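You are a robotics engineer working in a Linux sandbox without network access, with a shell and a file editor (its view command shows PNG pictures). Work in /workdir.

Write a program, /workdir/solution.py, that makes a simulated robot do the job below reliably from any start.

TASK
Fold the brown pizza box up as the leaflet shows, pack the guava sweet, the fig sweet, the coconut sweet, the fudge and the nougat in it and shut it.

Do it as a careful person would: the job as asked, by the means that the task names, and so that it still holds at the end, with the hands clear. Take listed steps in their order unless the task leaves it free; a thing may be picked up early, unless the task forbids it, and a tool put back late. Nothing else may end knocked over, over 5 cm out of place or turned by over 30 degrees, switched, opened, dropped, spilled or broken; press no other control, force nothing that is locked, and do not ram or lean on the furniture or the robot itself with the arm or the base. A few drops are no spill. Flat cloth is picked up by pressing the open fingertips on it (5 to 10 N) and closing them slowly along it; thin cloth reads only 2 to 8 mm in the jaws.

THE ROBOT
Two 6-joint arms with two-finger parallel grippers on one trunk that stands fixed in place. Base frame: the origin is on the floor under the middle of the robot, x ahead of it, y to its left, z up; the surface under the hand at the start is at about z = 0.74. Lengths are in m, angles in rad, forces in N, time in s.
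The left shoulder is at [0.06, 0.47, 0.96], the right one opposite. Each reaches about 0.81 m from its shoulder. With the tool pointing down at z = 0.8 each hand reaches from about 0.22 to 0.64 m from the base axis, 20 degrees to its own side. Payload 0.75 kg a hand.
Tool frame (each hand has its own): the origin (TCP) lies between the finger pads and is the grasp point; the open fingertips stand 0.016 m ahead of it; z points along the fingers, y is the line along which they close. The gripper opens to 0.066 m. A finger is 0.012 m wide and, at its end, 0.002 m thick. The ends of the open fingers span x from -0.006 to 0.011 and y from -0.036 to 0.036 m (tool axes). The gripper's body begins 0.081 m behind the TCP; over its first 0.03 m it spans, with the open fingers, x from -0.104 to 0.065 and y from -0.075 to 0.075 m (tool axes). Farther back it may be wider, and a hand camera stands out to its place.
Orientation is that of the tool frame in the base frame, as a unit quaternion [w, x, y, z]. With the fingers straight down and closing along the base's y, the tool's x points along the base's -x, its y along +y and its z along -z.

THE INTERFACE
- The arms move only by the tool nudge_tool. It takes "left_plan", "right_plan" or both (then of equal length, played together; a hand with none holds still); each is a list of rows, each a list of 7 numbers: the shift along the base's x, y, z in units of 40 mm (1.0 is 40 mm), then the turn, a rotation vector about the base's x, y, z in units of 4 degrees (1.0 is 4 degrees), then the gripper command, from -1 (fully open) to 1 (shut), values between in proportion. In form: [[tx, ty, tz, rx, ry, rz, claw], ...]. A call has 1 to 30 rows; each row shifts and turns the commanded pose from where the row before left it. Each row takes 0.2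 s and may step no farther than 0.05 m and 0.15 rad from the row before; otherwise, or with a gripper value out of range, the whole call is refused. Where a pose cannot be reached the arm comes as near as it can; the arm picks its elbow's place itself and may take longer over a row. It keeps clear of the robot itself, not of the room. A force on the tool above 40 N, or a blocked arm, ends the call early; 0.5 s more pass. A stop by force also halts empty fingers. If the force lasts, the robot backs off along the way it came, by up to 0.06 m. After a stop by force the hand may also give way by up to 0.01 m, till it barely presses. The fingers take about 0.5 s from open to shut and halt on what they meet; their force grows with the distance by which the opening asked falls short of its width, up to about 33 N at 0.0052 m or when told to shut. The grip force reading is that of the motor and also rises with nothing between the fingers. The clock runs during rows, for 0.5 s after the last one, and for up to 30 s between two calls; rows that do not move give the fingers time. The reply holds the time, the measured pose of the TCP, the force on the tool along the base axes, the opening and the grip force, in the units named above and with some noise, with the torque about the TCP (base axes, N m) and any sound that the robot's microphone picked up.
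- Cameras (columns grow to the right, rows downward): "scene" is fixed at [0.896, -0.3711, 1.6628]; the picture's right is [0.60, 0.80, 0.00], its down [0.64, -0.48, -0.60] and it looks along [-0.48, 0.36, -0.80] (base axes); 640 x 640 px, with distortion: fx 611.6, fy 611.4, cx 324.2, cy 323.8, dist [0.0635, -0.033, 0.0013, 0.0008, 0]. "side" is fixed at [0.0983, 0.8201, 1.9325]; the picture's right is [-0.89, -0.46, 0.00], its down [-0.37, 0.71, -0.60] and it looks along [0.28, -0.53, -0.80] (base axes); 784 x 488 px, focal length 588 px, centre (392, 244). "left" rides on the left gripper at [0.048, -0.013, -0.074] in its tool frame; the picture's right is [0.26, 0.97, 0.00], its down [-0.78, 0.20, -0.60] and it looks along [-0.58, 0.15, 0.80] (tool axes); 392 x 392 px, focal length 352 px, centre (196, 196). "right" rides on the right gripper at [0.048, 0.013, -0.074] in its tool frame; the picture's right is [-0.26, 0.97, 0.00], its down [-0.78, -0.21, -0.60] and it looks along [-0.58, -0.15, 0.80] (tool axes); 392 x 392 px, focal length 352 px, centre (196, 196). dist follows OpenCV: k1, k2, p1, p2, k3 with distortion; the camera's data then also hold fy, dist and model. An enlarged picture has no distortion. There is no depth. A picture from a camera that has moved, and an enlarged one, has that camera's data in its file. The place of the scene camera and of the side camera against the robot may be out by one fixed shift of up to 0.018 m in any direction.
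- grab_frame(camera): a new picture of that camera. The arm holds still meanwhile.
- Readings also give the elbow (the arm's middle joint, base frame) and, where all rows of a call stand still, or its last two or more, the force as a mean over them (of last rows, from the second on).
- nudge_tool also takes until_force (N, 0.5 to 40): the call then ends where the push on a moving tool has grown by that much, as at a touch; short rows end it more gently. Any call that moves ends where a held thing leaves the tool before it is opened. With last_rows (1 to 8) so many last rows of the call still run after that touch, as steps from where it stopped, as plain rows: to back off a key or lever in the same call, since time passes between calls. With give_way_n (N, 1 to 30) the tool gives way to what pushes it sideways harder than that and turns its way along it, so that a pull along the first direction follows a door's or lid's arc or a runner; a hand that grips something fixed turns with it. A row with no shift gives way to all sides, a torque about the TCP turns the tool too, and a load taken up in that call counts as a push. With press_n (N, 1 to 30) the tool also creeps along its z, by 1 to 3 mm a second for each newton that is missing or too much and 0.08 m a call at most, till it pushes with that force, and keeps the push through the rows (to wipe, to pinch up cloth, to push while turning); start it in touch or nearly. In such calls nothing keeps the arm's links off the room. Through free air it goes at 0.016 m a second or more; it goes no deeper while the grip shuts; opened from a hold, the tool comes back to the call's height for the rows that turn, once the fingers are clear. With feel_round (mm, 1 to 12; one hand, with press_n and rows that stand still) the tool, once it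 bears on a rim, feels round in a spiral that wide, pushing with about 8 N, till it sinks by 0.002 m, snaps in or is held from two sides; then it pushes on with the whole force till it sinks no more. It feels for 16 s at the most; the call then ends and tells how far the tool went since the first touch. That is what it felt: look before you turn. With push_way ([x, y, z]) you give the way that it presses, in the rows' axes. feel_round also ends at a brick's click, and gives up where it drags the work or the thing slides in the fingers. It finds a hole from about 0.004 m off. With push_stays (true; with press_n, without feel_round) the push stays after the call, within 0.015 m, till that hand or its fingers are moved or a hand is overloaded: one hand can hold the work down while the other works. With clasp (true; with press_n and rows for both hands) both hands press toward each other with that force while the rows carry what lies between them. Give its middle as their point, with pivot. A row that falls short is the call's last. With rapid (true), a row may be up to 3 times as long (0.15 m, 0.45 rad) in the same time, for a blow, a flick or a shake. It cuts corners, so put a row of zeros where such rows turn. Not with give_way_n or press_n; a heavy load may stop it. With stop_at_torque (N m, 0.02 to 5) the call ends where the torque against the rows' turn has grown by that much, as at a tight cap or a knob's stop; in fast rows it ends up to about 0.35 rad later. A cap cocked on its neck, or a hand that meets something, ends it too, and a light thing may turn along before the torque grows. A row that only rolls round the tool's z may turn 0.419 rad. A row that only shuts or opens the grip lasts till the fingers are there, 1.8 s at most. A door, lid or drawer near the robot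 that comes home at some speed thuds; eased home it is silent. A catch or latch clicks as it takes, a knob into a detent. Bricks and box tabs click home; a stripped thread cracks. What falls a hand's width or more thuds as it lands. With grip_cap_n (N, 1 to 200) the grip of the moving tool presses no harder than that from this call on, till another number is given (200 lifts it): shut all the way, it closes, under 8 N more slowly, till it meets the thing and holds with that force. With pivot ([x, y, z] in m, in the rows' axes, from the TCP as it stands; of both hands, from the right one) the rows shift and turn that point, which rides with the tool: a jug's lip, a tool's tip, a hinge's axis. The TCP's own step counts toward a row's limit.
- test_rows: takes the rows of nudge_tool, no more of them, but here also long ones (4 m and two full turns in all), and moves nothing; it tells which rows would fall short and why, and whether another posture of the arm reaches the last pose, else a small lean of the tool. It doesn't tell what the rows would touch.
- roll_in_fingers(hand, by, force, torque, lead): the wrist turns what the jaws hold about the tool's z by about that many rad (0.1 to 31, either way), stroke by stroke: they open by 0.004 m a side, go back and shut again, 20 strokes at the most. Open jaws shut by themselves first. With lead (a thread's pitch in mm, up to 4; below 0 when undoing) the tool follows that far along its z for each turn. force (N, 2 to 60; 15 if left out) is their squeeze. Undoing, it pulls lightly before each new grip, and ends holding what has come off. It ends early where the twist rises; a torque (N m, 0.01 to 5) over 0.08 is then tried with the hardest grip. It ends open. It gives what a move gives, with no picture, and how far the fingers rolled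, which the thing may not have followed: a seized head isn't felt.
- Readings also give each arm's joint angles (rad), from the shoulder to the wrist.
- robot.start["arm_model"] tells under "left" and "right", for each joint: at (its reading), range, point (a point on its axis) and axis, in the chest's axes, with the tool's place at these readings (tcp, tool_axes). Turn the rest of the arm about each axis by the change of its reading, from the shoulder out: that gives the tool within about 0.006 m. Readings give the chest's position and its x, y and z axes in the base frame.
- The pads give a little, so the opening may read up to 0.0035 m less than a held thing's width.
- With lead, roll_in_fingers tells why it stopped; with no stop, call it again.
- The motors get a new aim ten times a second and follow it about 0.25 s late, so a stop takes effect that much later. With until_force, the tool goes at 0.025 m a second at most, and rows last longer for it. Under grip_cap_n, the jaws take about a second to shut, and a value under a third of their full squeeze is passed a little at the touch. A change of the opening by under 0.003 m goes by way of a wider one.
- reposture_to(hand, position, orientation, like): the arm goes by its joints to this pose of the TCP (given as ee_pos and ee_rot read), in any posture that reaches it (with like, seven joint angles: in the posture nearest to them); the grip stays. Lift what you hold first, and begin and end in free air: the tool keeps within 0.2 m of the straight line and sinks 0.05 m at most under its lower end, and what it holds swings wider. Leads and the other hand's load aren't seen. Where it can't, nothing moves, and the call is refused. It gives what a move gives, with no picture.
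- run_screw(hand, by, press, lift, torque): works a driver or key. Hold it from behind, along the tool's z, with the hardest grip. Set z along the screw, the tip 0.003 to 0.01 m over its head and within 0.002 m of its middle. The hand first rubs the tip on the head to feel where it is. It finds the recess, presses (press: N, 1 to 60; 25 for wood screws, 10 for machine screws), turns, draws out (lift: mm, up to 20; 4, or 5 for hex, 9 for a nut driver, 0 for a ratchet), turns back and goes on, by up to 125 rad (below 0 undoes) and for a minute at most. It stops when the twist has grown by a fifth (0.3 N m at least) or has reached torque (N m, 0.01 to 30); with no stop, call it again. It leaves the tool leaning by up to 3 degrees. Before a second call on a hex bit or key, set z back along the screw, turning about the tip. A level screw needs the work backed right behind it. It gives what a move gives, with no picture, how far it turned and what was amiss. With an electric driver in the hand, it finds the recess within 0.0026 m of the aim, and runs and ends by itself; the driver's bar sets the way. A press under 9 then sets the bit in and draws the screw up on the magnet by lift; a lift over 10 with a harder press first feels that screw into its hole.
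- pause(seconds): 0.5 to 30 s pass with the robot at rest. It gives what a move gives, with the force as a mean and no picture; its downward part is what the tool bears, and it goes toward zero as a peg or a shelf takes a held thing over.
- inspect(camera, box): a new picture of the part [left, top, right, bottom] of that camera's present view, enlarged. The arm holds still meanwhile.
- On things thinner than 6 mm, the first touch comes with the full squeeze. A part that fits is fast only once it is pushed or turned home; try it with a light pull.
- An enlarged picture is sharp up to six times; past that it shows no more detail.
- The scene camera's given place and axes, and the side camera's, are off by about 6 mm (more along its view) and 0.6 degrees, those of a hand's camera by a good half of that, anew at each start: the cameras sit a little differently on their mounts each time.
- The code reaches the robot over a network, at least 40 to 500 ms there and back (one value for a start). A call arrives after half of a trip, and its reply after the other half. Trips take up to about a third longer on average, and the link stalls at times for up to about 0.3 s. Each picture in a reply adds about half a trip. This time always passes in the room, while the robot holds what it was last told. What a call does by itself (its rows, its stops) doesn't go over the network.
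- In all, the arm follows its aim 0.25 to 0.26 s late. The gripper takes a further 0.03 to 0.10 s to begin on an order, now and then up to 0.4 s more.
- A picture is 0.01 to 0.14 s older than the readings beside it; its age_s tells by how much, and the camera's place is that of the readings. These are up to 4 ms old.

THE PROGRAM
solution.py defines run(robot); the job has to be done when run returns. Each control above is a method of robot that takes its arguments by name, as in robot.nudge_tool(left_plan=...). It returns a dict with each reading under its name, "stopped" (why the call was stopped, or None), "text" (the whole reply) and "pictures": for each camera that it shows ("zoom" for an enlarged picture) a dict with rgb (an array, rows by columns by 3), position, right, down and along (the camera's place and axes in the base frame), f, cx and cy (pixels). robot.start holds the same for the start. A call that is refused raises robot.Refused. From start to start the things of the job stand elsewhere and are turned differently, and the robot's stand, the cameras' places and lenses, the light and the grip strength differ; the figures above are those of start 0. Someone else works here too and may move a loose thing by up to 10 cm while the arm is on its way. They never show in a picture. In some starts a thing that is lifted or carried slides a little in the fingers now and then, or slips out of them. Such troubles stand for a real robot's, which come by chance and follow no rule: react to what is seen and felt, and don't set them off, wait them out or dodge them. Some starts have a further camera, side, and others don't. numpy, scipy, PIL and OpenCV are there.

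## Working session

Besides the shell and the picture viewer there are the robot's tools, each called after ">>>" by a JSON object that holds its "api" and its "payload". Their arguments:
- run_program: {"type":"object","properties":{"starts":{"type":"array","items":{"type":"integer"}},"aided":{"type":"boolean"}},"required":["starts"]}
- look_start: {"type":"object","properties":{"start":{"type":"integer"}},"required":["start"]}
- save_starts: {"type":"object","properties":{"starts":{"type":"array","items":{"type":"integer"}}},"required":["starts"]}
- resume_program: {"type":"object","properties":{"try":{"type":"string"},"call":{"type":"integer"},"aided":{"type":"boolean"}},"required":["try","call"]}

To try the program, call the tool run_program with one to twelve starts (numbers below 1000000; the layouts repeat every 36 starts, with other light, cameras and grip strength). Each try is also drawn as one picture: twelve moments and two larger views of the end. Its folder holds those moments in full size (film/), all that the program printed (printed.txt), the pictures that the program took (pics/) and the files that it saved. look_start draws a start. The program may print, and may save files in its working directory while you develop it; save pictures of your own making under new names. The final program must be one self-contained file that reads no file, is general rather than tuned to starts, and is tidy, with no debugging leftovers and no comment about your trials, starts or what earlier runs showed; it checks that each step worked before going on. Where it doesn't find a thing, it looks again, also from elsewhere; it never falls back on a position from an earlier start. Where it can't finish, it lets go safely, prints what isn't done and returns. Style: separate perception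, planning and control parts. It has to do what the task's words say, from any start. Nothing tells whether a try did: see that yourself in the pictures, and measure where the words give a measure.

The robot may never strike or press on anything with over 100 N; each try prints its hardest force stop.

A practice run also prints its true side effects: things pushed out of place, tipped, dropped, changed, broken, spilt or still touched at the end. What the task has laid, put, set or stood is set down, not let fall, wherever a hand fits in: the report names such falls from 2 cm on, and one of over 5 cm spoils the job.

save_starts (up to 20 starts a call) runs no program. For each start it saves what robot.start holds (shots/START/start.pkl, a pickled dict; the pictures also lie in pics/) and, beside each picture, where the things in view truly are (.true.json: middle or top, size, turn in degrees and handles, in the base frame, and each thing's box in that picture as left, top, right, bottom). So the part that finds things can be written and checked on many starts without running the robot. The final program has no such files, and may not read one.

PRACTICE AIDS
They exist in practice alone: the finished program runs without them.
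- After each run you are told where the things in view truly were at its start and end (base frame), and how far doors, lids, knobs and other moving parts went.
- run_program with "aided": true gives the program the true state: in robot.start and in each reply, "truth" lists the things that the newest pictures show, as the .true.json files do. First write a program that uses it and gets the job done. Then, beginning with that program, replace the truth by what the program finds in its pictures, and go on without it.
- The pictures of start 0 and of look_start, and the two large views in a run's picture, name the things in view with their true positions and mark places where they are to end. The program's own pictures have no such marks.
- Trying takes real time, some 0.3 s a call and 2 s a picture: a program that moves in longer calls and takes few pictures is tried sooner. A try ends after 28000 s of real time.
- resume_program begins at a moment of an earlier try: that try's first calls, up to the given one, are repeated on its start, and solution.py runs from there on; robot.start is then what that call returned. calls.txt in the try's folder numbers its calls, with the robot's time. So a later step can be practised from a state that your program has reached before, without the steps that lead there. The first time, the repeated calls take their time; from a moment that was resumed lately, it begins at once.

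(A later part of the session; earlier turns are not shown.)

```bash
cd /workdir; cat exp/ops.py; cat exp/job.py
```

```text
class Job:
    def __init__(s,robot):
        s.hands=Hands(robot); s.F,s.H=s.hands.arms['left'],s.hands.arms['right']
        s.robot=robot
    def survey(s):
        arms=list(s.hands.arms.values())
        s.hands.play({a:through(a.goal,[looking_at(a.name,np.array([0.38,0,TABLE]),0.24,90)],0.04) for a in arms})
        views=[s.hands.view(a) for a in arms]
        s.box,score=find_blank(views+[Picture(s.robot.start['pictures']['scene'])])
        if FAKE: s.box=Box(*SPY.truth0['centre'][:2],TABLE,SPY.truth0['yaw']*DEG)
        log('coarse',s.box['x'],s.box['y'],s.box['yaw']/DEG,score)
        s.box=calibrate(views,s.box,(50,35,24))
        for poses in zip(*[survey_poses(s.box,a.name) for a in arms]):
            s.hands.play({a:through(a.goal,[a.nearest(p)],0.04) for a,p in zip(arms,poses)}); views+=[s.hands.view(a) for a in arms]
        s.box=calibrate(views,s.box,(60,45,30,20,13,8,5,3,3))
        for a in arms: a.goal=a.pose()
        if s.box.way(0,-1,0)[1]<0: s.F,s.H=s.H,s.F
        SPY.tell('CALIBRATED %.1f %.1f %.1f %.1f agree %.0f/%.0f'%(s.box['x']*1000,s.box['y']*1000,s.box['z']*1000,s.box['yaw']/DEG,*agreement(views,s.box)))
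        log(np.array([np.median(np.abs(np.r_[0,Edges(v,s.box,8).misses(s.box)])) for v in views]))
    def expect(s,**v): s.box=s.box.changed(v)
    def look(s,*arms,tag='look',quiet=False):
        views=[s.hands.view(a) for a in arms]; prior=s.box.values
        if not FAKE: s.box=s.box.changed({k:v['now']*DEG for k,v in SPY.truth.items() if 'now' in v})
        b0=s.box
        s.box,sure=track(views,s.box,dict(x=.006,y=.006,yaw=.04),(30,20,12,7,4,3))
        for sh in SPY.shots[-len(arms):]: sh.update(box=s.box.values,prior=prior,tag=tag,cal={n:a.calibration.values for n,a in s.hands.arms.items()})
        t='%s moved %.1f %.1f %.1f agree %.0f/%.0f |'%(tag,*b0.local(s.box.point(0,0,0))[:2],(s.box['yaw']-b0['yaw'])/DEG,*agreement(views,s.box))
        log(t) if quiet else SPY.tell(t)
    def rep(s,tag,arm):
        p=arm.pose(); log(tag,arm.name,'tips',*[s.box.local(p.tip+p.axes[:,1]*k*p.gap/2) for k in(-1,1)],'err',(p.tip-arm.goal.tip)@turn(UP*s.box['yaw'])*1000,'grip',arm.grip,'F',arm.force@turn(UP*s.box['yaw']))
    def axes(s,arm,lean,close): return leaning(s.box,arm.name,lean,close)
    def way_to(s,arm,pose,z=0.085):
        g=arm.goal; h=s.box['z']+z; lifted=g.raised(max(0,h-g.tip[2]))
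        over=pose.raised(max(0,h-pose.tip[2]))
        return through(g,([g.raised(0)] if g.push.any() else [])+[lifted],0.04)+arm.travel(lifted,over)+through(over,[pose],0.04)
    def go(s,arm,pose,z=0.085,**k): s.hands.play({arm:s.way_to(arm,pose,z)},**k)
    def watch(s,arm,x,y,z=150,lean=5):
        """a pose from which the camera looks at a place of the box"""
        ax=s.axes(arm,(0,-lean if arm is s.F else lean),(1,0)); along=ax@[-0.58,0.15 if arm.name=='left' else -0.15,0.8]
        eye=s.box.point(x,y,15)-along*((z+75)*MM/-along[2])
        return Pose(eye-ax@(np.array([0.048,-0.013 if arm.name=='left' else 0.013,-0.074])-TIP),ax)
    def hold(s,arm,x,y,lean,gap=0.04,N=22):
        ax=s.axes(arm,lean,(1,0)); P=lambda z,**k: Pose.at(s.box.point(x,y,z),ax,gap,**k)
        s.hands.play({arm:s.way_to(arm,P(10))+through(P(10),[P(5),P(3,push=N)])})
    def pinch(s,arm,flap,lean=(0,0),inside=10,roll=27):
        for t in range(4):
            if flap.edge(s.box)[1]>4.5: return
            path=lambda: pinch_path(s.box,flap,s.axes(arm,lean,flap.out),inside,roll)
            s.go(arm,path()[0]); s.hands.settle(arm); s.look(arm,tag='  pre-pinch '+flap.name,quiet=True)
            p=path(); s.hands.play({arm:p[:-4]},grip_cap_n=10,wait=0); s.rep('  rolled',arm); SPY.tell('   ')
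            s.hands.play({arm:p[-4:]},wait=0)
            s.hands.move(arm,p[0].raised(0.05),grip_cap_n=200); s.expect(**{flap.last:10*DEG}); s.look(arm,tag='PINCHED '+flap.name)
    def bend(s,arm,flap,lean,goal,extra=0):
        now=min(s.box[flap.name]/DEG,88); o=s.box.way(*flap.out,0)
        def path(a,b,step,rest): return bend_path(s.box,flap,rolled(s.axes(arm,lean,flap.out),o,-3),np.linspace(a,b,int(abs(b-a)/step)+2),rest)
        start=lambda: (lambda p: p.but(tip=p.tip+o*0.006+UP*0.001))(path(now,goal,7,now)[0])
        s.go(arm,start()); s.hands.settle(arm); s.look(arm,tag='  pre-bend '+flap.name,quiet=True)
        p=path(now,goal,7,now); p+=[p[-1].but(push=p[-1].push+unit(p[-1].push)*extra)]
        s.hands.play({arm:[start()]+p}); s.rep('  bent',arm); SPY.tell('   ')
        back=path(goal,max(now,set_after(goal)-10),20,set_after(goal))
        s.hands.play({arm:back+through(back[-1],[back[-1].raised(0.05)])}); s.expect(**{flap.name:set_after(goal)*DEG})
    def ear(s,arm,name,lean,goal):
        now=s.box[name]/DEG
        def path(a,b,step,rest): return ear_path(s.box,name,s.axes(arm,lean,(1,0)),np.linspace(a,b,int(abs(b-a)/step)+2),rest)
        s.go(arm,path(now-14,goal,10,now)[0]); s.hands.settle(arm); s.look(arm,tag='  pre-ear '+name,quiet=True)
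        s.hands.play({arm:path(now-14,goal,10,now)}); s.rep('  swept',arm); SPY.tell('   ')
        back=path(goal,set_after(goal)-8,20,set_after(goal))
        s.hands.play({arm:back+through(back[-1],[back[-1].raised(0.04)])}); s.expect(**{name:set_after(goal)*DEG})
    def drag(s,x,y,yaw,N=7,spots=(-45,190)):
        b=s.box; spots={s.F:(spots[0],(0,-15)),s.H:(spots[1],(0,15))}
        P=lambda b,a,z,**k: Pose.at(b.point(0,spots[a][0],z),leaning(b,a.name,spots[a][1],(1,0)),0.05,**k)
        s.hands.play({a:s.way_to(a,P(b,a,10)) for a in spots},wait=0)
        s.hands.play({a:through(a.goal,[P(b,a,6),P(b,a,3,push=N)],0.02) for a in spots})
        dy=(yaw-b['yaw']+np.pi)%(2*np.pi)-np.pi; n=int(np.hypot(x-b['x'],y-b['y'])/0.01+abs(dy)/0.05)+2
        bs=[b.changed(dict(x=b['x']+(x-b['x'])*u,y=b['y']+(y-b['y'])*u,yaw=b['yaw']+dy*u)) for u in np.arange(1,n+1)/n]
        def path(a):
            ps=[P(c,a,3,push=N) for c in [b]+bs]
            return [q.but(push=q.push+unit(q.tip-p.tip)*0.5*N) for p,q in zip(ps,ps[1:])]
        s.hands.play({a:path(a) for a in spots}); s.box=bs[-1]
        s.both(s.watch(s.F,0,-60),s.watch(s.H,0,200)); s.look(s.F,s.H,tag='after drag')
    def both(s,f,h): s.hands.play({s.F:s.way_to(s.F,f),s.H:s.way_to(s.H,h)})


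def ang(name): return SPY.truth.get(name,{'now':0})['now']
def angs(*names): return '/'.join('%.0f'%ang(n) for n in names)
class Job2(Job):
    def pinch(j,arm,flap,top=27,N=14,N2=20,bias=6,r0=-3.3):
        h=j.hands; ax=j.axes(arm,(0,0),flap.out); o=j.box.way(*flap.out,0); k=finger_on(ax,o); g0=min(OPEN,(flap.width+21)*MM)
        def O(z,push=0.0,jaws=None): return Pose.at(flap.at(j.box,flap.edge(j.box)[0]+2.5,z),rolled(ax,o,r0),g0,k,push,jaws).but(finger=0.0)
        j.go(arm,O(7),z=0.07,grip_cap_n=200); h.settle(arm); j.look(arm,tag='  pre',quiet=True)
        h.move(arm,O(3),O(-0.5,N),wait=0); h.play({arm:[O(-0.5,N,0)]},grip_cap_n=10,wait=0); g=g1=arm.opening
        def I(r,g,n,b):
            u=flap.edge(j.box)[0]-0.5-g/MM
            return Pose.at(flap.at(j.box,u,2.2)+UP*max(0,g*np.sin(-r*DEG)-0.0027),rolled(ax,o,r),g-0.003*(max(r,0)/30)**2,-k,n,0).but(finger=-k*g/2*np.clip((r-r0)/3,0,1),push=-UP*n-o*b)
        if FAKE: g=g1=(flap.width+10)*MM
        msg='g%.1f'%(g*1000)
        for rs in (None,np.linspace(0,9,7)[1:],np.linspace(9,top,int((top-9)/2.5)+1)[1:]):
            if not FAKE and arm.opening<max(g1-0.005,(flap.width+1)*MM): msg+=' LOST'; break
            if rs is None: h.play({arm:[I(r0*(1-u),g,N+(N2-N)*u,bias*u) for u in np.arange(1,11)/10]},wait=0); g=g if FAKE else arm.opening
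            else: h.play({arm:[I(r,g,N2,bias) for r in rs]},wait=0)
            msg+=' | g%.1f F%.0f,%.0f a%s'%(arm.opening*1000,arm.force@o,arm.force[2],angs(*{flap.name,flap.last}))
        last=arm.goal; g=min(OPEN,arm.opening+0.005)
        h.play({arm:[last.but(push=last.push/2),last.raised(0.003).but(gap=g),last.raised(0.02).but(gap=g)]},wait=0)
        h.move(arm,O(45),grip_cap_n=200); j.expect(**{flap.last:12*DEG}); j.look(arm,tag='  post',quiet=True)
        log('PINCH',flap.name,msg,'SET',angs(*{flap.name,flap.last}))
    def tried(j,f,*a,**k):
        try: f(*a,**k); return True
        except Setback as e:
            log('SETBACK',f.__name__,str(e)[:70]); j.hands.regain(0.04); j.look(j.F,j.H,tag='  regained'); return False
    def raise_edge(j,arm,flap,**k):
        for r0 in (-3.3,-3.7,-2.9,-3.5,-3.1,-4.0,None):
            if flap.edge(j.box)[1]>5.5: return
            if r0: j.tried(j.pinch,arm,flap,r0=r0,**k)
        raise RuntimeError('no lift')
    def bend(j,arm,flap,lean,goal,extra=0,wait=2):
        h=j.hands; now=min(j.box[flap.name]/DEG,88); o=j.box.way(*flap.out,0)
        def path(a,b,step,rest): return bend_path(j.box,flap,rolled(j.axes(arm,lean,flap.out),o,-3),np.linspace(a,b,int(abs(b-a)/step)+2),rest)
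        start=lambda: (lambda p: p.but(tip=p.tip+o*0.006+UP*0.001))(path(now,goal,7,now)[0])
        j.go(arm,start(),z=0.07); h.settle(arm); j.look(arm,tag='  pre-bend',quiet=True)
        p=path(now,goal,7,now); p+=[p[-1].but(push=p[-1].push+unit(p[-1].push)*extra)]
        h.play({arm:[start()]+p},wait=wait); top=ang(flap.name); F=arm.force
        back=path(goal,max(now,set_after(goal)-10),20,set_after(goal))
        h.play({arm:back+through(back[-1],[back[-1].raised(0.04)])}); j.expect(**{flap.name:set_after(goal)*DEG}); j.look(arm,tag='  bent',quiet=True); log('BENT',flap.name,'goal',goal,'top',top,'F',F,'SET',ang(flap.name))
    def ear(j,arm,name,goal,wait=5):
        h=j.hands; now=j.box[name]/DEG; wall=PANELS[name][0]; first=min(now-18,60)
        def path(a,b,step,rest): return ear_path(j.box,name,arm.name,np.linspace(a,b,int(abs(b-a)/step)+2),rest)
        j.go(arm,path(first,goal,10,now)[0],z=0.07); h.settle(arm); j.look(arm,tag='  pre-ear',quiet=True)
        p=path(first,goal,10,now); msg=''
        for part,w in ((p[:len(p)//3],0),(p[len(p)//3:len(p)//2],0),(p[len(p)//2:],wait)):
            h.play({arm:part},wait=w); msg+=' '+angs(name,wall)
        back=path(goal,68,20,set_after(goal))
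        h.play({arm:back+through(back[-1],[back[-1].raised(0.05)])}); j.expect(**{name:set_after(goal)*DEG}); j.look(arm,tag='  swept',quiet=True); log('EAR',name,'from',round(now),'goal',goal,msg,'SET',angs(name,wall))
    def nudge(j,arm,name,lean):
        flap=Flap(name,-40); o=j.box.way(*flap.out,0); ax=j.axes(arm,lean,flap.out); now=j.box[name]/DEG
        P=lambda a,N=0: Pose.at(flap.at(j.box,48*np.cos(a*DEG)+1.5,36),ax,0.03,finger_on(ax,o)).but(push=-o*N)
        j.go(arm,P(now-10),z=0.07); j.hands.settle(arm); j.hands.move(arm,P(94,1.5),step=0.004); top=ang(name)
        j.hands.move(arm,P(72),P(72).raised(0.04),step=0.012); j.look(arm,tag='  nudged',quiet=True); log('NUDGE',name,round(now),top,ang(name))
    def fold(j,arm,flap,lean,goal,extra,wait,least,hold):
        for t in range(3):
            if j.box[flap.name]>least*DEG or (FAKE and t): return
            hold(); j.tried(j.bend,arm,flap,lean,goal,extra,wait)
    def sides(j):
        F,H=j.F,j.H
        for s,name in ((-1,'left side'),(1,'right side')):
            j.both(j.watch(F,s*60,-60,110,15),j.watch(H,0,230)); j.raise_edge(F,Flap(name,-55 if s<0 else -30))
            j.fold(F,Flap(name,-20),(0,-20),150,6,28,83,lambda: (j.go(F,j.watch(F,s*60,-60,110,15)),j.hold(H,-s*45,25,(0,35),0.0,20)))
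        j.both(j.watch(F,0,-60),j.watch(H,0,170)); j.look(F,H,tag='SIDES')
    def ears(j):
        F,H=j.F,j.H
        for arm,other,end,y,goal in ((H,F,'back',-120,168),(F,H,'front',190,163)):
            for side,s in SIDES.items():
                name='%s %s ear'%(side,end)
                for t in range(3):
                    if j.box[name]>80*DEG: break
                    if not other.goal.push.any(): j.hold(other,0,y,(0,np.sign(y)*15),0.04,18)
                    j.tried(j.ear,arm,name,goal)
            if end=='front':
                for side in SIDES: j.tried(j.nudge,F,side+' side',(0,-12))
            j.both(j.watch(F,0,-60),j.watch(H,0,170)); j.look(F,H,tag='EARS')
    def wings(j):
        F,H=j.F,j.H
        for s,flap,lean,goal,least in ((-1,Flap('left lid wing',280),(0,20),166,92),(1,Flap('right lid wing',280),(0,20),166,92),(0,Flap('lid flap',0),(0,0),174,98)):
            j.both(j.watch(F,0,-60),j.watch(H,s*50,250,110,15)); j.raise_edge(H,Flap(flap.name,255 if s else 0))
            j.fold(H,flap,lean,goal,0,20,least,lambda: (j.go(H,j.watch(H,s*50,270,110,15)),j.hold(F,0,165,(0,-28),0.0,18)))
        j.both(j.watch(F,0,-60),j.watch(H,0,250)); j.look(F,H,tag='WINGS')
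    def pack(j,sweets):
        h=j.hands; places={j.F:[(46,-50),(-46,-50),(46,2)],j.H:[(46,50),(-46,50)]}
        for name,t in sweets.items():
            c=np.array(t['centre']); arm=h.arms['left' if c[1]>0 else 'right']; across=turn(UP*t['yaw']*DEG)[:,1]
            ax=tool_frame(-UP,across)
            if ax[:,0]@(SHOULDERS[arm.name]-c)<0: ax=ax*[-1,-1,1]
            P=Pose(np.r_[c[:2],TABLE+0.007],ax)
            try:
                j.go(arm,P.raised(0.04),z=0.11,grip_cap_n=200); h.settle(arm); h.move(arm,P); h.play({arm:[P.but(gap=0)]},grip_cap_n=5,wait=0); g=arm.opening; f0=arm.force[2]
                x,y=places[arm].pop(0); Q=Pose(j.box.point(x,y,10),j.axes(arm,(0,0),(0,1)),0)
                j.go(arm,Q.raised(0.06),z=0.11); h.settle(arm); h.move(arm,Q,step=0.012); g2=arm.opening
                h.play({arm:[Q.but(gap=g+0.008)]*3+through(Q.but(gap=g+0.008),[Q.but(gap=g+0.008).raised(0.09)])})
                log('PACK',name,'g %.1f %.1f'%(g*1000,g2*1000))
            except Setback as e: log('PACK FAIL',name,e); h.regain(0.05)
            j.go(arm,j.watch(arm,0,-120 if arm is j.F else 220),z=0.12)
        j.look(j.F,j.H,tag='PACKED')
    def lid(j):
        F,H,h=j.F,j.H,j.hands; LID=('back wall','lid','left lid wing','right lid wing','lid flap','left side','right side')
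        j.hold(F,0,0,(0,-22),0.0,16); p=lambda: lid_lift_path(j.box,H.name,np.linspace(0,45,12))
        j.go(H,p()[0].but(gap=0.03),z=0.08,grip_cap_n=200); h.settle(H); j.look(H,tag='  pre-lid',quiet=True); p=p()
        h.play({H:[p[0].but(gap=0.03),p[0]]},wait=2,grip_cap_n=10); h.play({H:p},wait=10); log('LID up',angs(*LID),H.opening)
        h.play({H:p[:2:-1]}); q=p[3].but(gap=0.04); h.move(H,q,q.but(tip=q.tip-q.axes[:,2]*0.04),grip_cap_n=200); j.box=lid_at(j.box,14); j.look(H,tag='  lifted',quiet=True); log('LID set',angs(*LID))
        now=(j.box['back wall']+j.box['lid'])/DEG; p=lid_swing_path(j.box,H.name,np.arange(now-4,101,6)); o=j.box.way(0,1,0)
        j.go(H,p[0].but(tip=p[0].tip+o*0.025,push=NO_PUSH),z=0.13); h.move(H,p[0]); h.play({H:p}); log('LID 100',angs(*LID)); SPY.zoom(j.box.point(0,60,60),0.22)
        h.move(F,F.goal.raised(0),F.goal.raised(0.07),j.watch(F,0,-160,120,20)); SPY.mark('lid 100',j)
        for a,b in ((100,130),(130,150),(150,165),(165,174),(174,181)):
            h.play({H:lid_swing_path(j.box,H.name,np.linspace(a,b,6)[1:])},wait=0); log('LID',b,angs(*LID),'F',H.force@turn(UP*j.box['yaw']),SPY.truth.get('box',{}).get('centre'))
            if b in(150,165,181): SPY.zoom(j.box.point(0,0,50),0.17)
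        h.play({H:[H.goal.but(push=-UP*8)]},wait=20); log('LID pressed',angs(*LID))
        h.move(H,H.goal.raised(0.002),H.goal.raised(0.1),step=0.01); log('LID free',angs(*LID)); SPY.pause(seconds=10); log('LID later',angs(*LID)); SPY.zoom(j.box.point(0,0,50),0.17)
    def front(j,close=True):
        F,H,h=j.F,j.H,j.hands
        j.hold(H,0,38,(0,32),0.016); j.go(F,j.watch(F,0,-160,90,22),z=0.1); j.look(F,tag='  pre-roll',quiet=True)
        p=raise_front_path(j.box,F.name); j.go(F,p[0],z=0.09); h.settle(F); h.heard=''
        st=lambda: '%s ears %s F %s g%.1f y%.0f z%.0f'%(angs(*FRONT),angs('left front ear','right front ear'),F.force@turn(UP*j.box['yaw']),F.opening*1000,*j.box.local(F.pose().tip)[1:])
        h.play({F:p[1:]},wait=0); log('  raised',st()); p=roll_in_path(j.box,F.name,p[-1])
        for k in range(0,len(p),3):
            h.persist(F,p[k:k+3]); log('  roll',k,st())
        for z in (7,5,9) if close else ():
            h.persist(F,[astride(j.box,F.name,-98.5,z,g,0,2) for g in (30,24,18,13)]+[astride(j.box,F.name,-98.5,z,10,0).but(gap=0.0)]*2); log('  shut',z,st(),'click' in h.heard)
            if 'click' in h.heard: break
            h.persist(F,[astride(j.box,F.name,-99,z,g,0,2) for g in (20,30,30)])
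        SPY.zoom(j.box.point(0,-90,30),0.12)
        if close: h.persist(F,[astride(j.box,F.name,-104,9,24,0)]*3)
        j.expect(**dict.fromkeys(FRONT,np.pi/2))
        j.both(j.watch(F,0,-60),j.watch(H,0,120)); j.look(F,H,tag='FRONT')
def guarded(f):
    def main(robot):
        try: f(robot)
        except Exception as e:
            import traceback; log('CRASH',traceback.format_exc()[-700:])
            if FAKE: raise
    return main
```

```bash
cd /workdir; cat src/a_base.py src/b_box.py; cat exp/dev.py
```

```text
import numpy as np
import cv2
from scipy import ndimage
from scipy.spatial.transform import Rotation

MM = 0.001
DEG = np.pi / 180
UP = np.array([0.0, 0.0, 1.0])


def unit(v):
    v = np.asarray(v, float)
    return v / np.linalg.norm(v)


def turn(w):
    """Rotation matrix of a rotation vector."""
    return cv2.Rodrigues(np.asarray(w, float).reshape(3))[0]


def turn_of(R):
    """Rotation vector of a rotation matrix."""
    return Rotation.from_matrix(R).as_rotvec()


def cross(a, b):
    return np.array([a[1] * b[2] - a[2] * b[1], a[2] * b[0] - a[0] * b[2], a[0] * b[1] - a[1] * b[0]])


def tool_frame(z, y):
    """Tool axes with the fingers along z, closing as nearly along y as they can."""
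    z = unit(z)
    y = unit(np.asarray(y, float) - z * (z @ np.asarray(y, float)))
    return np.stack([cross(y, z), y, z], 1)


def from_quat(q):
    return Rotation.from_quat([q[1], q[2], q[3], q[0]]).as_matrix()


def to_quat(R):
    x, y, z, w = Rotation.from_matrix(R).as_quat()
    return [float(w), float(x), float(y), float(z)]


JOINTS = [0, 1, 3, 4, 5, 6]


class Kinematics:
    """The six moving joints of one arm."""

    def __init__(self, model, chest):
        self.at = np.array(model['at'], float)[JOINTS]
        self.limits = np.array(model['range'], float)[JOINTS]
        self.points = np.array(model['point'], float)[JOINTS] + chest
        axes = np.array(model['axis'], float)[JOINTS]
        self.axes = axes / np.linalg.norm(axes, axis=1)[:, None]
        self.tcp = np.array(model['tcp'], float) + chest
        self.tool = Rotation.from_matrix(np.array(model['tool_axes'], float).T).as_matrix()

    def chain(self, q):
        """TCP, tool axes, and a point and the direction of each joint axis."""
        R, t = np.eye(3), np.zeros(3)
        points, axes = np.empty((6, 3)), np.empty((6, 3))
        for i in range(6):
            points[i], axes[i] = R @ self.points[i] + t, R @ self.axes[i]
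            R = R @ turn(self.axes[i] * (q[i] - self.at[i]))
            t = points[i] - R @ self.points[i]
        return R @ self.tcp + t, R @ self.tool, points, axes

    def pose(self, q):
        return self.chain(q)[:2]

    def solve(self, p, R, q):
        """Joint angles near q for a pose, and by how much they miss it."""
        q = np.array(q, float)
        for _ in range(40):
            p0, R0, points, axes = self.chain(q)
            error = np.r_[p - p0, 0.2 * turn_of(R @ R0.T)]
            if error @ error < 1e-11:
                break
            J = np.r_[np.cross(axes, p0 - points).T, 0.2 * axes.T]
            step = np.linalg.solve(J.T @ J + 2e-6 * np.eye(6), J.T @ error)
            q += step * min(1.0, 0.4 / np.abs(step).max())
            q = np.clip(q, self.limits[:, 0], self.limits[:, 1])
        return q, float(np.linalg.norm(error))

    def reach(self, p, R):
        """The joint angles for a pose with the elbow up and the wrist not flipped, and by how much they miss it."""
        wrist = p - R[:, 2] * 0.2 - self.points[0]
        q = self.at * [0, 1, 1, 0, 1, 0] + [np.arctan2(wrist[1], wrist[0]) * self.axes[0, 2], 0, 0, 0, 0, 0]
        _, level, _, axes = self.chain(q)
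        across = R[:, 1] - axes[5] * (R[:, 1] @ axes[5])
        q[5] = np.arctan2(cross(level[:, 1], across) @ axes[5], level[:, 1] @ across)
        return self.solve(p, R, q)

    def weight_torques(self, q):
        """Torques of the arm's own weight about its joints, roughly."""
        p, R, points, axes = self.chain(q)
        masses = ((1, 0.8, (points[1] + points[2]) / 2), (2, 1.0, (points[2] + points[4]) / 2),
                  (5, 1.0, 0.45 * points[4] + 0.55 * p))
        return np.array([sum(-9.8 * m * cross(c - points[j], UP) @ axes[j] for last, m, c in masses if last >= j)
                         for j in range(6)])


# ---------------------------------------------------------------- the box

CARD = 3 * MM
SIDES = {'left': -1, 'right': 1}


def mirrored(half):
    return half + [(-x, y) for x, y in reversed(half)]


def cut_blank():
    """The panels of the flat blank in mm: parent, a point of the crease, the way out from it, outline.

    The origin is the middle of the floor, y points to the lid."""
    panels = {
        'floor': (None, (0, 0), (0, 0), mirrored([(91.5, -96.5), (91.5, 96.5)])),
        'front wall': ('floor', (0, -96.5), (0, -1), mirrored([(91.5, -96.5), (93, -98), (93, -144.5)])),
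        'wall top': ('front wall', (0, -144.5), (0, -1), mirrored([(89.5, -144.5), (89.1, -151.5)])),
        'inner wall': ('wall top', (0, -151.5), (0, -1), mirrored(
            [(89.1, -151.5), (86.5, -196.5), (69, -196.5), (67, -199.5), (34, -199.5), (32, -196.5)])),
        'back wall': ('floor', (0, 96.5), (0, 1), mirrored([(91.5, 96.5), (91.5, 144.5)])),
        'lid': ('back wall', (0, 144.5), (0, 1), mirrored([(87.5, 144.5), (87.5, 327.5)])),
        'lid flap': ('lid', (0, 327.5), (0, 1), mirrored([(81, 327.5), (70, 367)])),
    }
    for name, s in SIDES.items():
        def on_side(outline):
            return [(s * x, y) for x, y in outline]
        wall = name + ' side'
        panels[wall] = ('floor', (s * 91.5, 0), (s, 0), on_side([(91.5, -93), (139.5, -93), (139.5, 93), (91.5, 93)]))
        panels[name + ' front ear'] = (wall, (s * 116, -93), (0, -1), on_side(
            [(94.6, -93), (94.6, -152.3), (127.7, -152.3), (137.8, -132), (137.8, -93)]))
        panels[name + ' back ear'] = (wall, (s * 116, 93), (0, 1), on_side(
            [(94.6, 93), (94.6, 147.5), (127.5, 147.5), (137.7, 128.5), (137.7, 93)]))
        panels[name + ' lid wing'] = ('lid', (s * 87.5, 240), (s, 0), on_side(
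            [(87.5, 149.2), (96, 150.7), (103.8, 156.3), (111.7, 165.3), (119.5, 177.3), (127.2, 193.5), (127.2, 303.8),
             (87.5, 320)]))
    return panels


PANELS = cut_blank()
NAMES = list(PANELS)
SLOTS = [[(s * 32.3, -91.6), (s * 68.5, -91.6), (s * 68.5, -87.4), (s * 32.3, -87.4)] for s in (-1, 1)]


class Sheet:
    """Which panel lies where on the flat blank, and points along its cut edges."""

    CORNER, CELL = np.array([-0.16, -0.22]), 0.4 * MM

    def __init__(self):
        self.map = np.full((1520, 800), 255, np.uint8)
        shapes = [(i, PANELS[name][3], i) for i, name in enumerate(NAMES)] + [(0, slot, 255) for slot in SLOTS]
        for _, outline, label in shapes:
            cells = (np.array(outline) * MM - self.CORNER) / self.CELL
            cv2.fillPoly(self.map, [np.round(cells * 16).astype(np.int32)], label, shift=4)
        rows = []
        for i, outline, _ in shapes:
            corners = np.array(outline) * MM
            for a, b in zip(corners, np.roll(corners, -1, 0)):
                count = int(np.linalg.norm(b - a) / 0.004)
                along = unit(b - a)
                for point in a + np.outer((np.arange(count) + 0.5) / max(count, 1), b - a):
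                    for out in (np.array([along[1], -along[0]]), np.array([-along[1], along[0]])):
                        if self.panel_at(point - out * MM) == i and self.panel_at(point + out * MM) == 255:
                            rows.append([i, *point, 0, *out, 0])
        rows = np.array(rows)
        self.owner, self.points, self.outward = rows[:, 0].astype(int), rows[:, 1:4], rows[:, 4:7]

    def panel_at(self, xy):
        cell = np.clip(np.nan_to_num((xy - self.CORNER) / self.CELL + 0.5), 0, (799, 1519)).astype(int)
        return self.map[cell[..., 1], cell[..., 0]]


SHEET = Sheet()


class Box:
    """Where the box lies and how far each crease is bent."""

    def __init__(self, x, y, z, yaw):
        self.values = dict(x=x, y=y, z=z, yaw=yaw, **dict.fromkeys(NAMES[1:], 0.0))

    def __getitem__(self, name):
        return self.values[name]

    def changed(self, values):
        other = Box(0, 0, 0, 0)
        other.values = {**self.values, **values}
        return other

    def way(self, x, y, z):
        """A direction in the box's axes as one in the base frame."""
        return turn(UP * self['yaw']) @ np.array([x, y, z], float)

    def point(self, x, y, z):
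        """A place in the box's axes (mm, z above the table) as one in the base frame."""
        return np.array([self['x'], self['y'], self['z']]) + self.way(x, y, z) * MM

    def local(self, p):
        return (p - self.point(0, 0, 0)) @ turn(UP * self['yaw']) / MM

    def frames(self):
        """For each panel the turn and shift that take its place on the flat blank to the base frame."""
        frames = {'floor': (turn(UP * self['yaw']), self.point(0, 0, 0) + UP * CARD / 2)}
        for name in NAMES[1:]:
            parent, crease, out, _ = PANELS[name]
            R, t = frames[parent]
            bend = turn(np.array([out[1], -out[0], 0]) * self[name])
            crease = np.array([*crease, 0]) * MM
            frames[name] = (R @ bend, t + R @ (crease - bend @ crease))
        return np.array([f[0] for f in frames.values()]), np.array([f[1] for f in frames.values()])

    def place(self, owner, points):
        R, t = self.frames()
        return np.einsum('nij,nj->ni', R[owner], points) + t[owner]

    def hits(self, eye, targets):
        """For each panel and target: where the ray from the eye meets the panel (1 is at the target), or inf."""
        R, t = self.frames()
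        start = np.einsum('pij,pi->pj', R, eye - t)
        ways = (targets - eye) @ R
        reach = -start[:, 2:] / np.where(np.abs(ways[..., 2]) < 1e-9, 1e-9, ways[..., 2])
        met = SHEET.panel_at(start[:, None, :2] + reach[..., None] * ways[..., :2]) == np.arange(len(NAMES))[:, None]
        return np.where(met & (reach > 0), reach, np.inf)


import pickle, copy, re
SEEN=set()
FAKE=False
LOG=open('log.txt','w')
def log(*a):
    print(*a,file=LOG); LOG.flush()
np.set_printoptions(precision=1,suppress=True,linewidth=200)
def freeze(o,memo):
    if id(o) in memo: return memo[id(o)]
    if isinstance(o,Spy): return ('SPY',)
    if type(o).__module__==Spy.__module__ and hasattr(o,'__dict__'):
        r=memo[id(o)]={'CLASS':type(o).__name__}; r.update({k:freeze(v,memo) for k,v in vars(o).items()}); return r
    if isinstance(o,dict): return {k:freeze(v,memo) for k,v in o.items()}
    if isinstance(o,(list,tuple)): return type(o)(freeze(v,memo) for v in o)
    return copy.deepcopy(o)
def thaw(o,memo,spy):
    if id(o) in memo: return memo[id(o)]
    if isinstance(o,tuple) and len(o)==1 and isinstance(o[0],str) and o[0]=='SPY': return spy
    if isinstance(o,dict) and 'CLASS' in o:
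        c=globals()[o['CLASS']]; r=memo[id(o)]=c.__new__(c); r.__dict__.update({k:thaw(v,memo,spy) for k,v in o.items() if k!='CLASS'}); return r
    if isinstance(o,dict): return {k:thaw(v,memo,spy) for k,v in o.items()}
    if isinstance(o,(list,tuple)): return type(o)(thaw(v,memo,spy) for v in o)
    return o
class Spy:
    """counts calls, keeps truth and pictures"""
    def __init__(s,robot):
        s.robot=robot; s.start=robot.start; s.Refused=robot.Refused; s.n=0; s.truth={}; s.fresh={}; s.states={}; s.shots=[]; s.r=robot.start; s.note(robot.start)
        s.cams={k:{a:b for a,b in v.items() if a!='rgb'} for k,v in robot.start.get('pictures',{}).items()}
    def note(s,r):
        for t in r.get('truth',[]): s.truth[t['name'].replace('brown pizza ','').replace('box ','')]=t
    def __getattr__(s,name):
        def call(**kw):
            r=getattr(s.robot,name)(**kw); s.n+=1; s.note(r)
            if 'left_ee_pos' in r: s.r=r
            for l in r['text'].split('\n'):
                if l.strip() and not l.startswith(('time:','left_','right_','chest ','left joints','right joints')) and name!='test_rows':
                    key=re.sub(r'[-\d.]+','',l)[:60]
                    if key not in SEEN or any(w in l for w in('sound','click','thud','hear','short','ended')): log('TEXT #%d'%s.n,l[:400])
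                    SEEN.add(key)
            if r.get('stopped'): log('STOPPED #%d'%s.n,r['stopped'])
            if r.get('pictures'): s.shots.append(dict(n=s.n,reply={k:v for k,v in s.r.items() if k not in('pictures','truth','text')},pics={k:dict(v,rgb=cv2.imencode('.png',v['rgb'])[1]) for k,v in r['pictures'].items()},truth=dict(s.truth)))
            return r
        return call
    def tell(s,tag=''):
        b=s.truth.get('box',{'centre':[0,0,0]}); r=s.r
        log(tag,'#%d'%s.n,'t%.0f'%r['time'],np.array(b.get('centre'))*1000,b.get('yaw'),b.get('tilt') or '',{k:v['now'] for k,v in s.truth.items() if abs(v.get('now',0))>1.5},
            'F',*[np.array(r[h+'_ft_force']) for h in('left','right')],'gap %.1f %.1f'%(r['left_finger_gap']*1000,r['right_finger_gap']*1000))
    def zoom(s,X,half=0.13,cam='scene'):
        p=s.cams[cam]; d=np.array(X)-p['position']; z=d@p['along']
        u=p['cx']+p['f']*(d@p['right'])/z; v=p['cy']+p['f']*(d@p['down'])/z; h=p['f']*half/z
        s.inspect(camera=cam,box=[int(u-h),int(v-h),int(u+h),int(v+h)])
    def mark(s,tag,job):
        s.states[s.n]=dict(job=freeze(job,{}),truth=dict(s.truth),cams=s.cams); log('MARK',tag,s.n)
    def resume(s,run,n):
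        st=pickle.load(open('/workdir/runs/%s/state.pkl'%run,'rb'))[n]; s.n=n; s.truth=st['truth']; s.cams=st['cams']; return thaw(st['job'],{},s)
    def save(s):
        pickle.dump(s.states,open('state.pkl','wb')); pickle.dump(s.shots,open('shots.pkl','wb'))
def run(robot):
    global SPY
    SPY=Spy(robot)
    try: main(SPY)
    finally: SPY.save()
```

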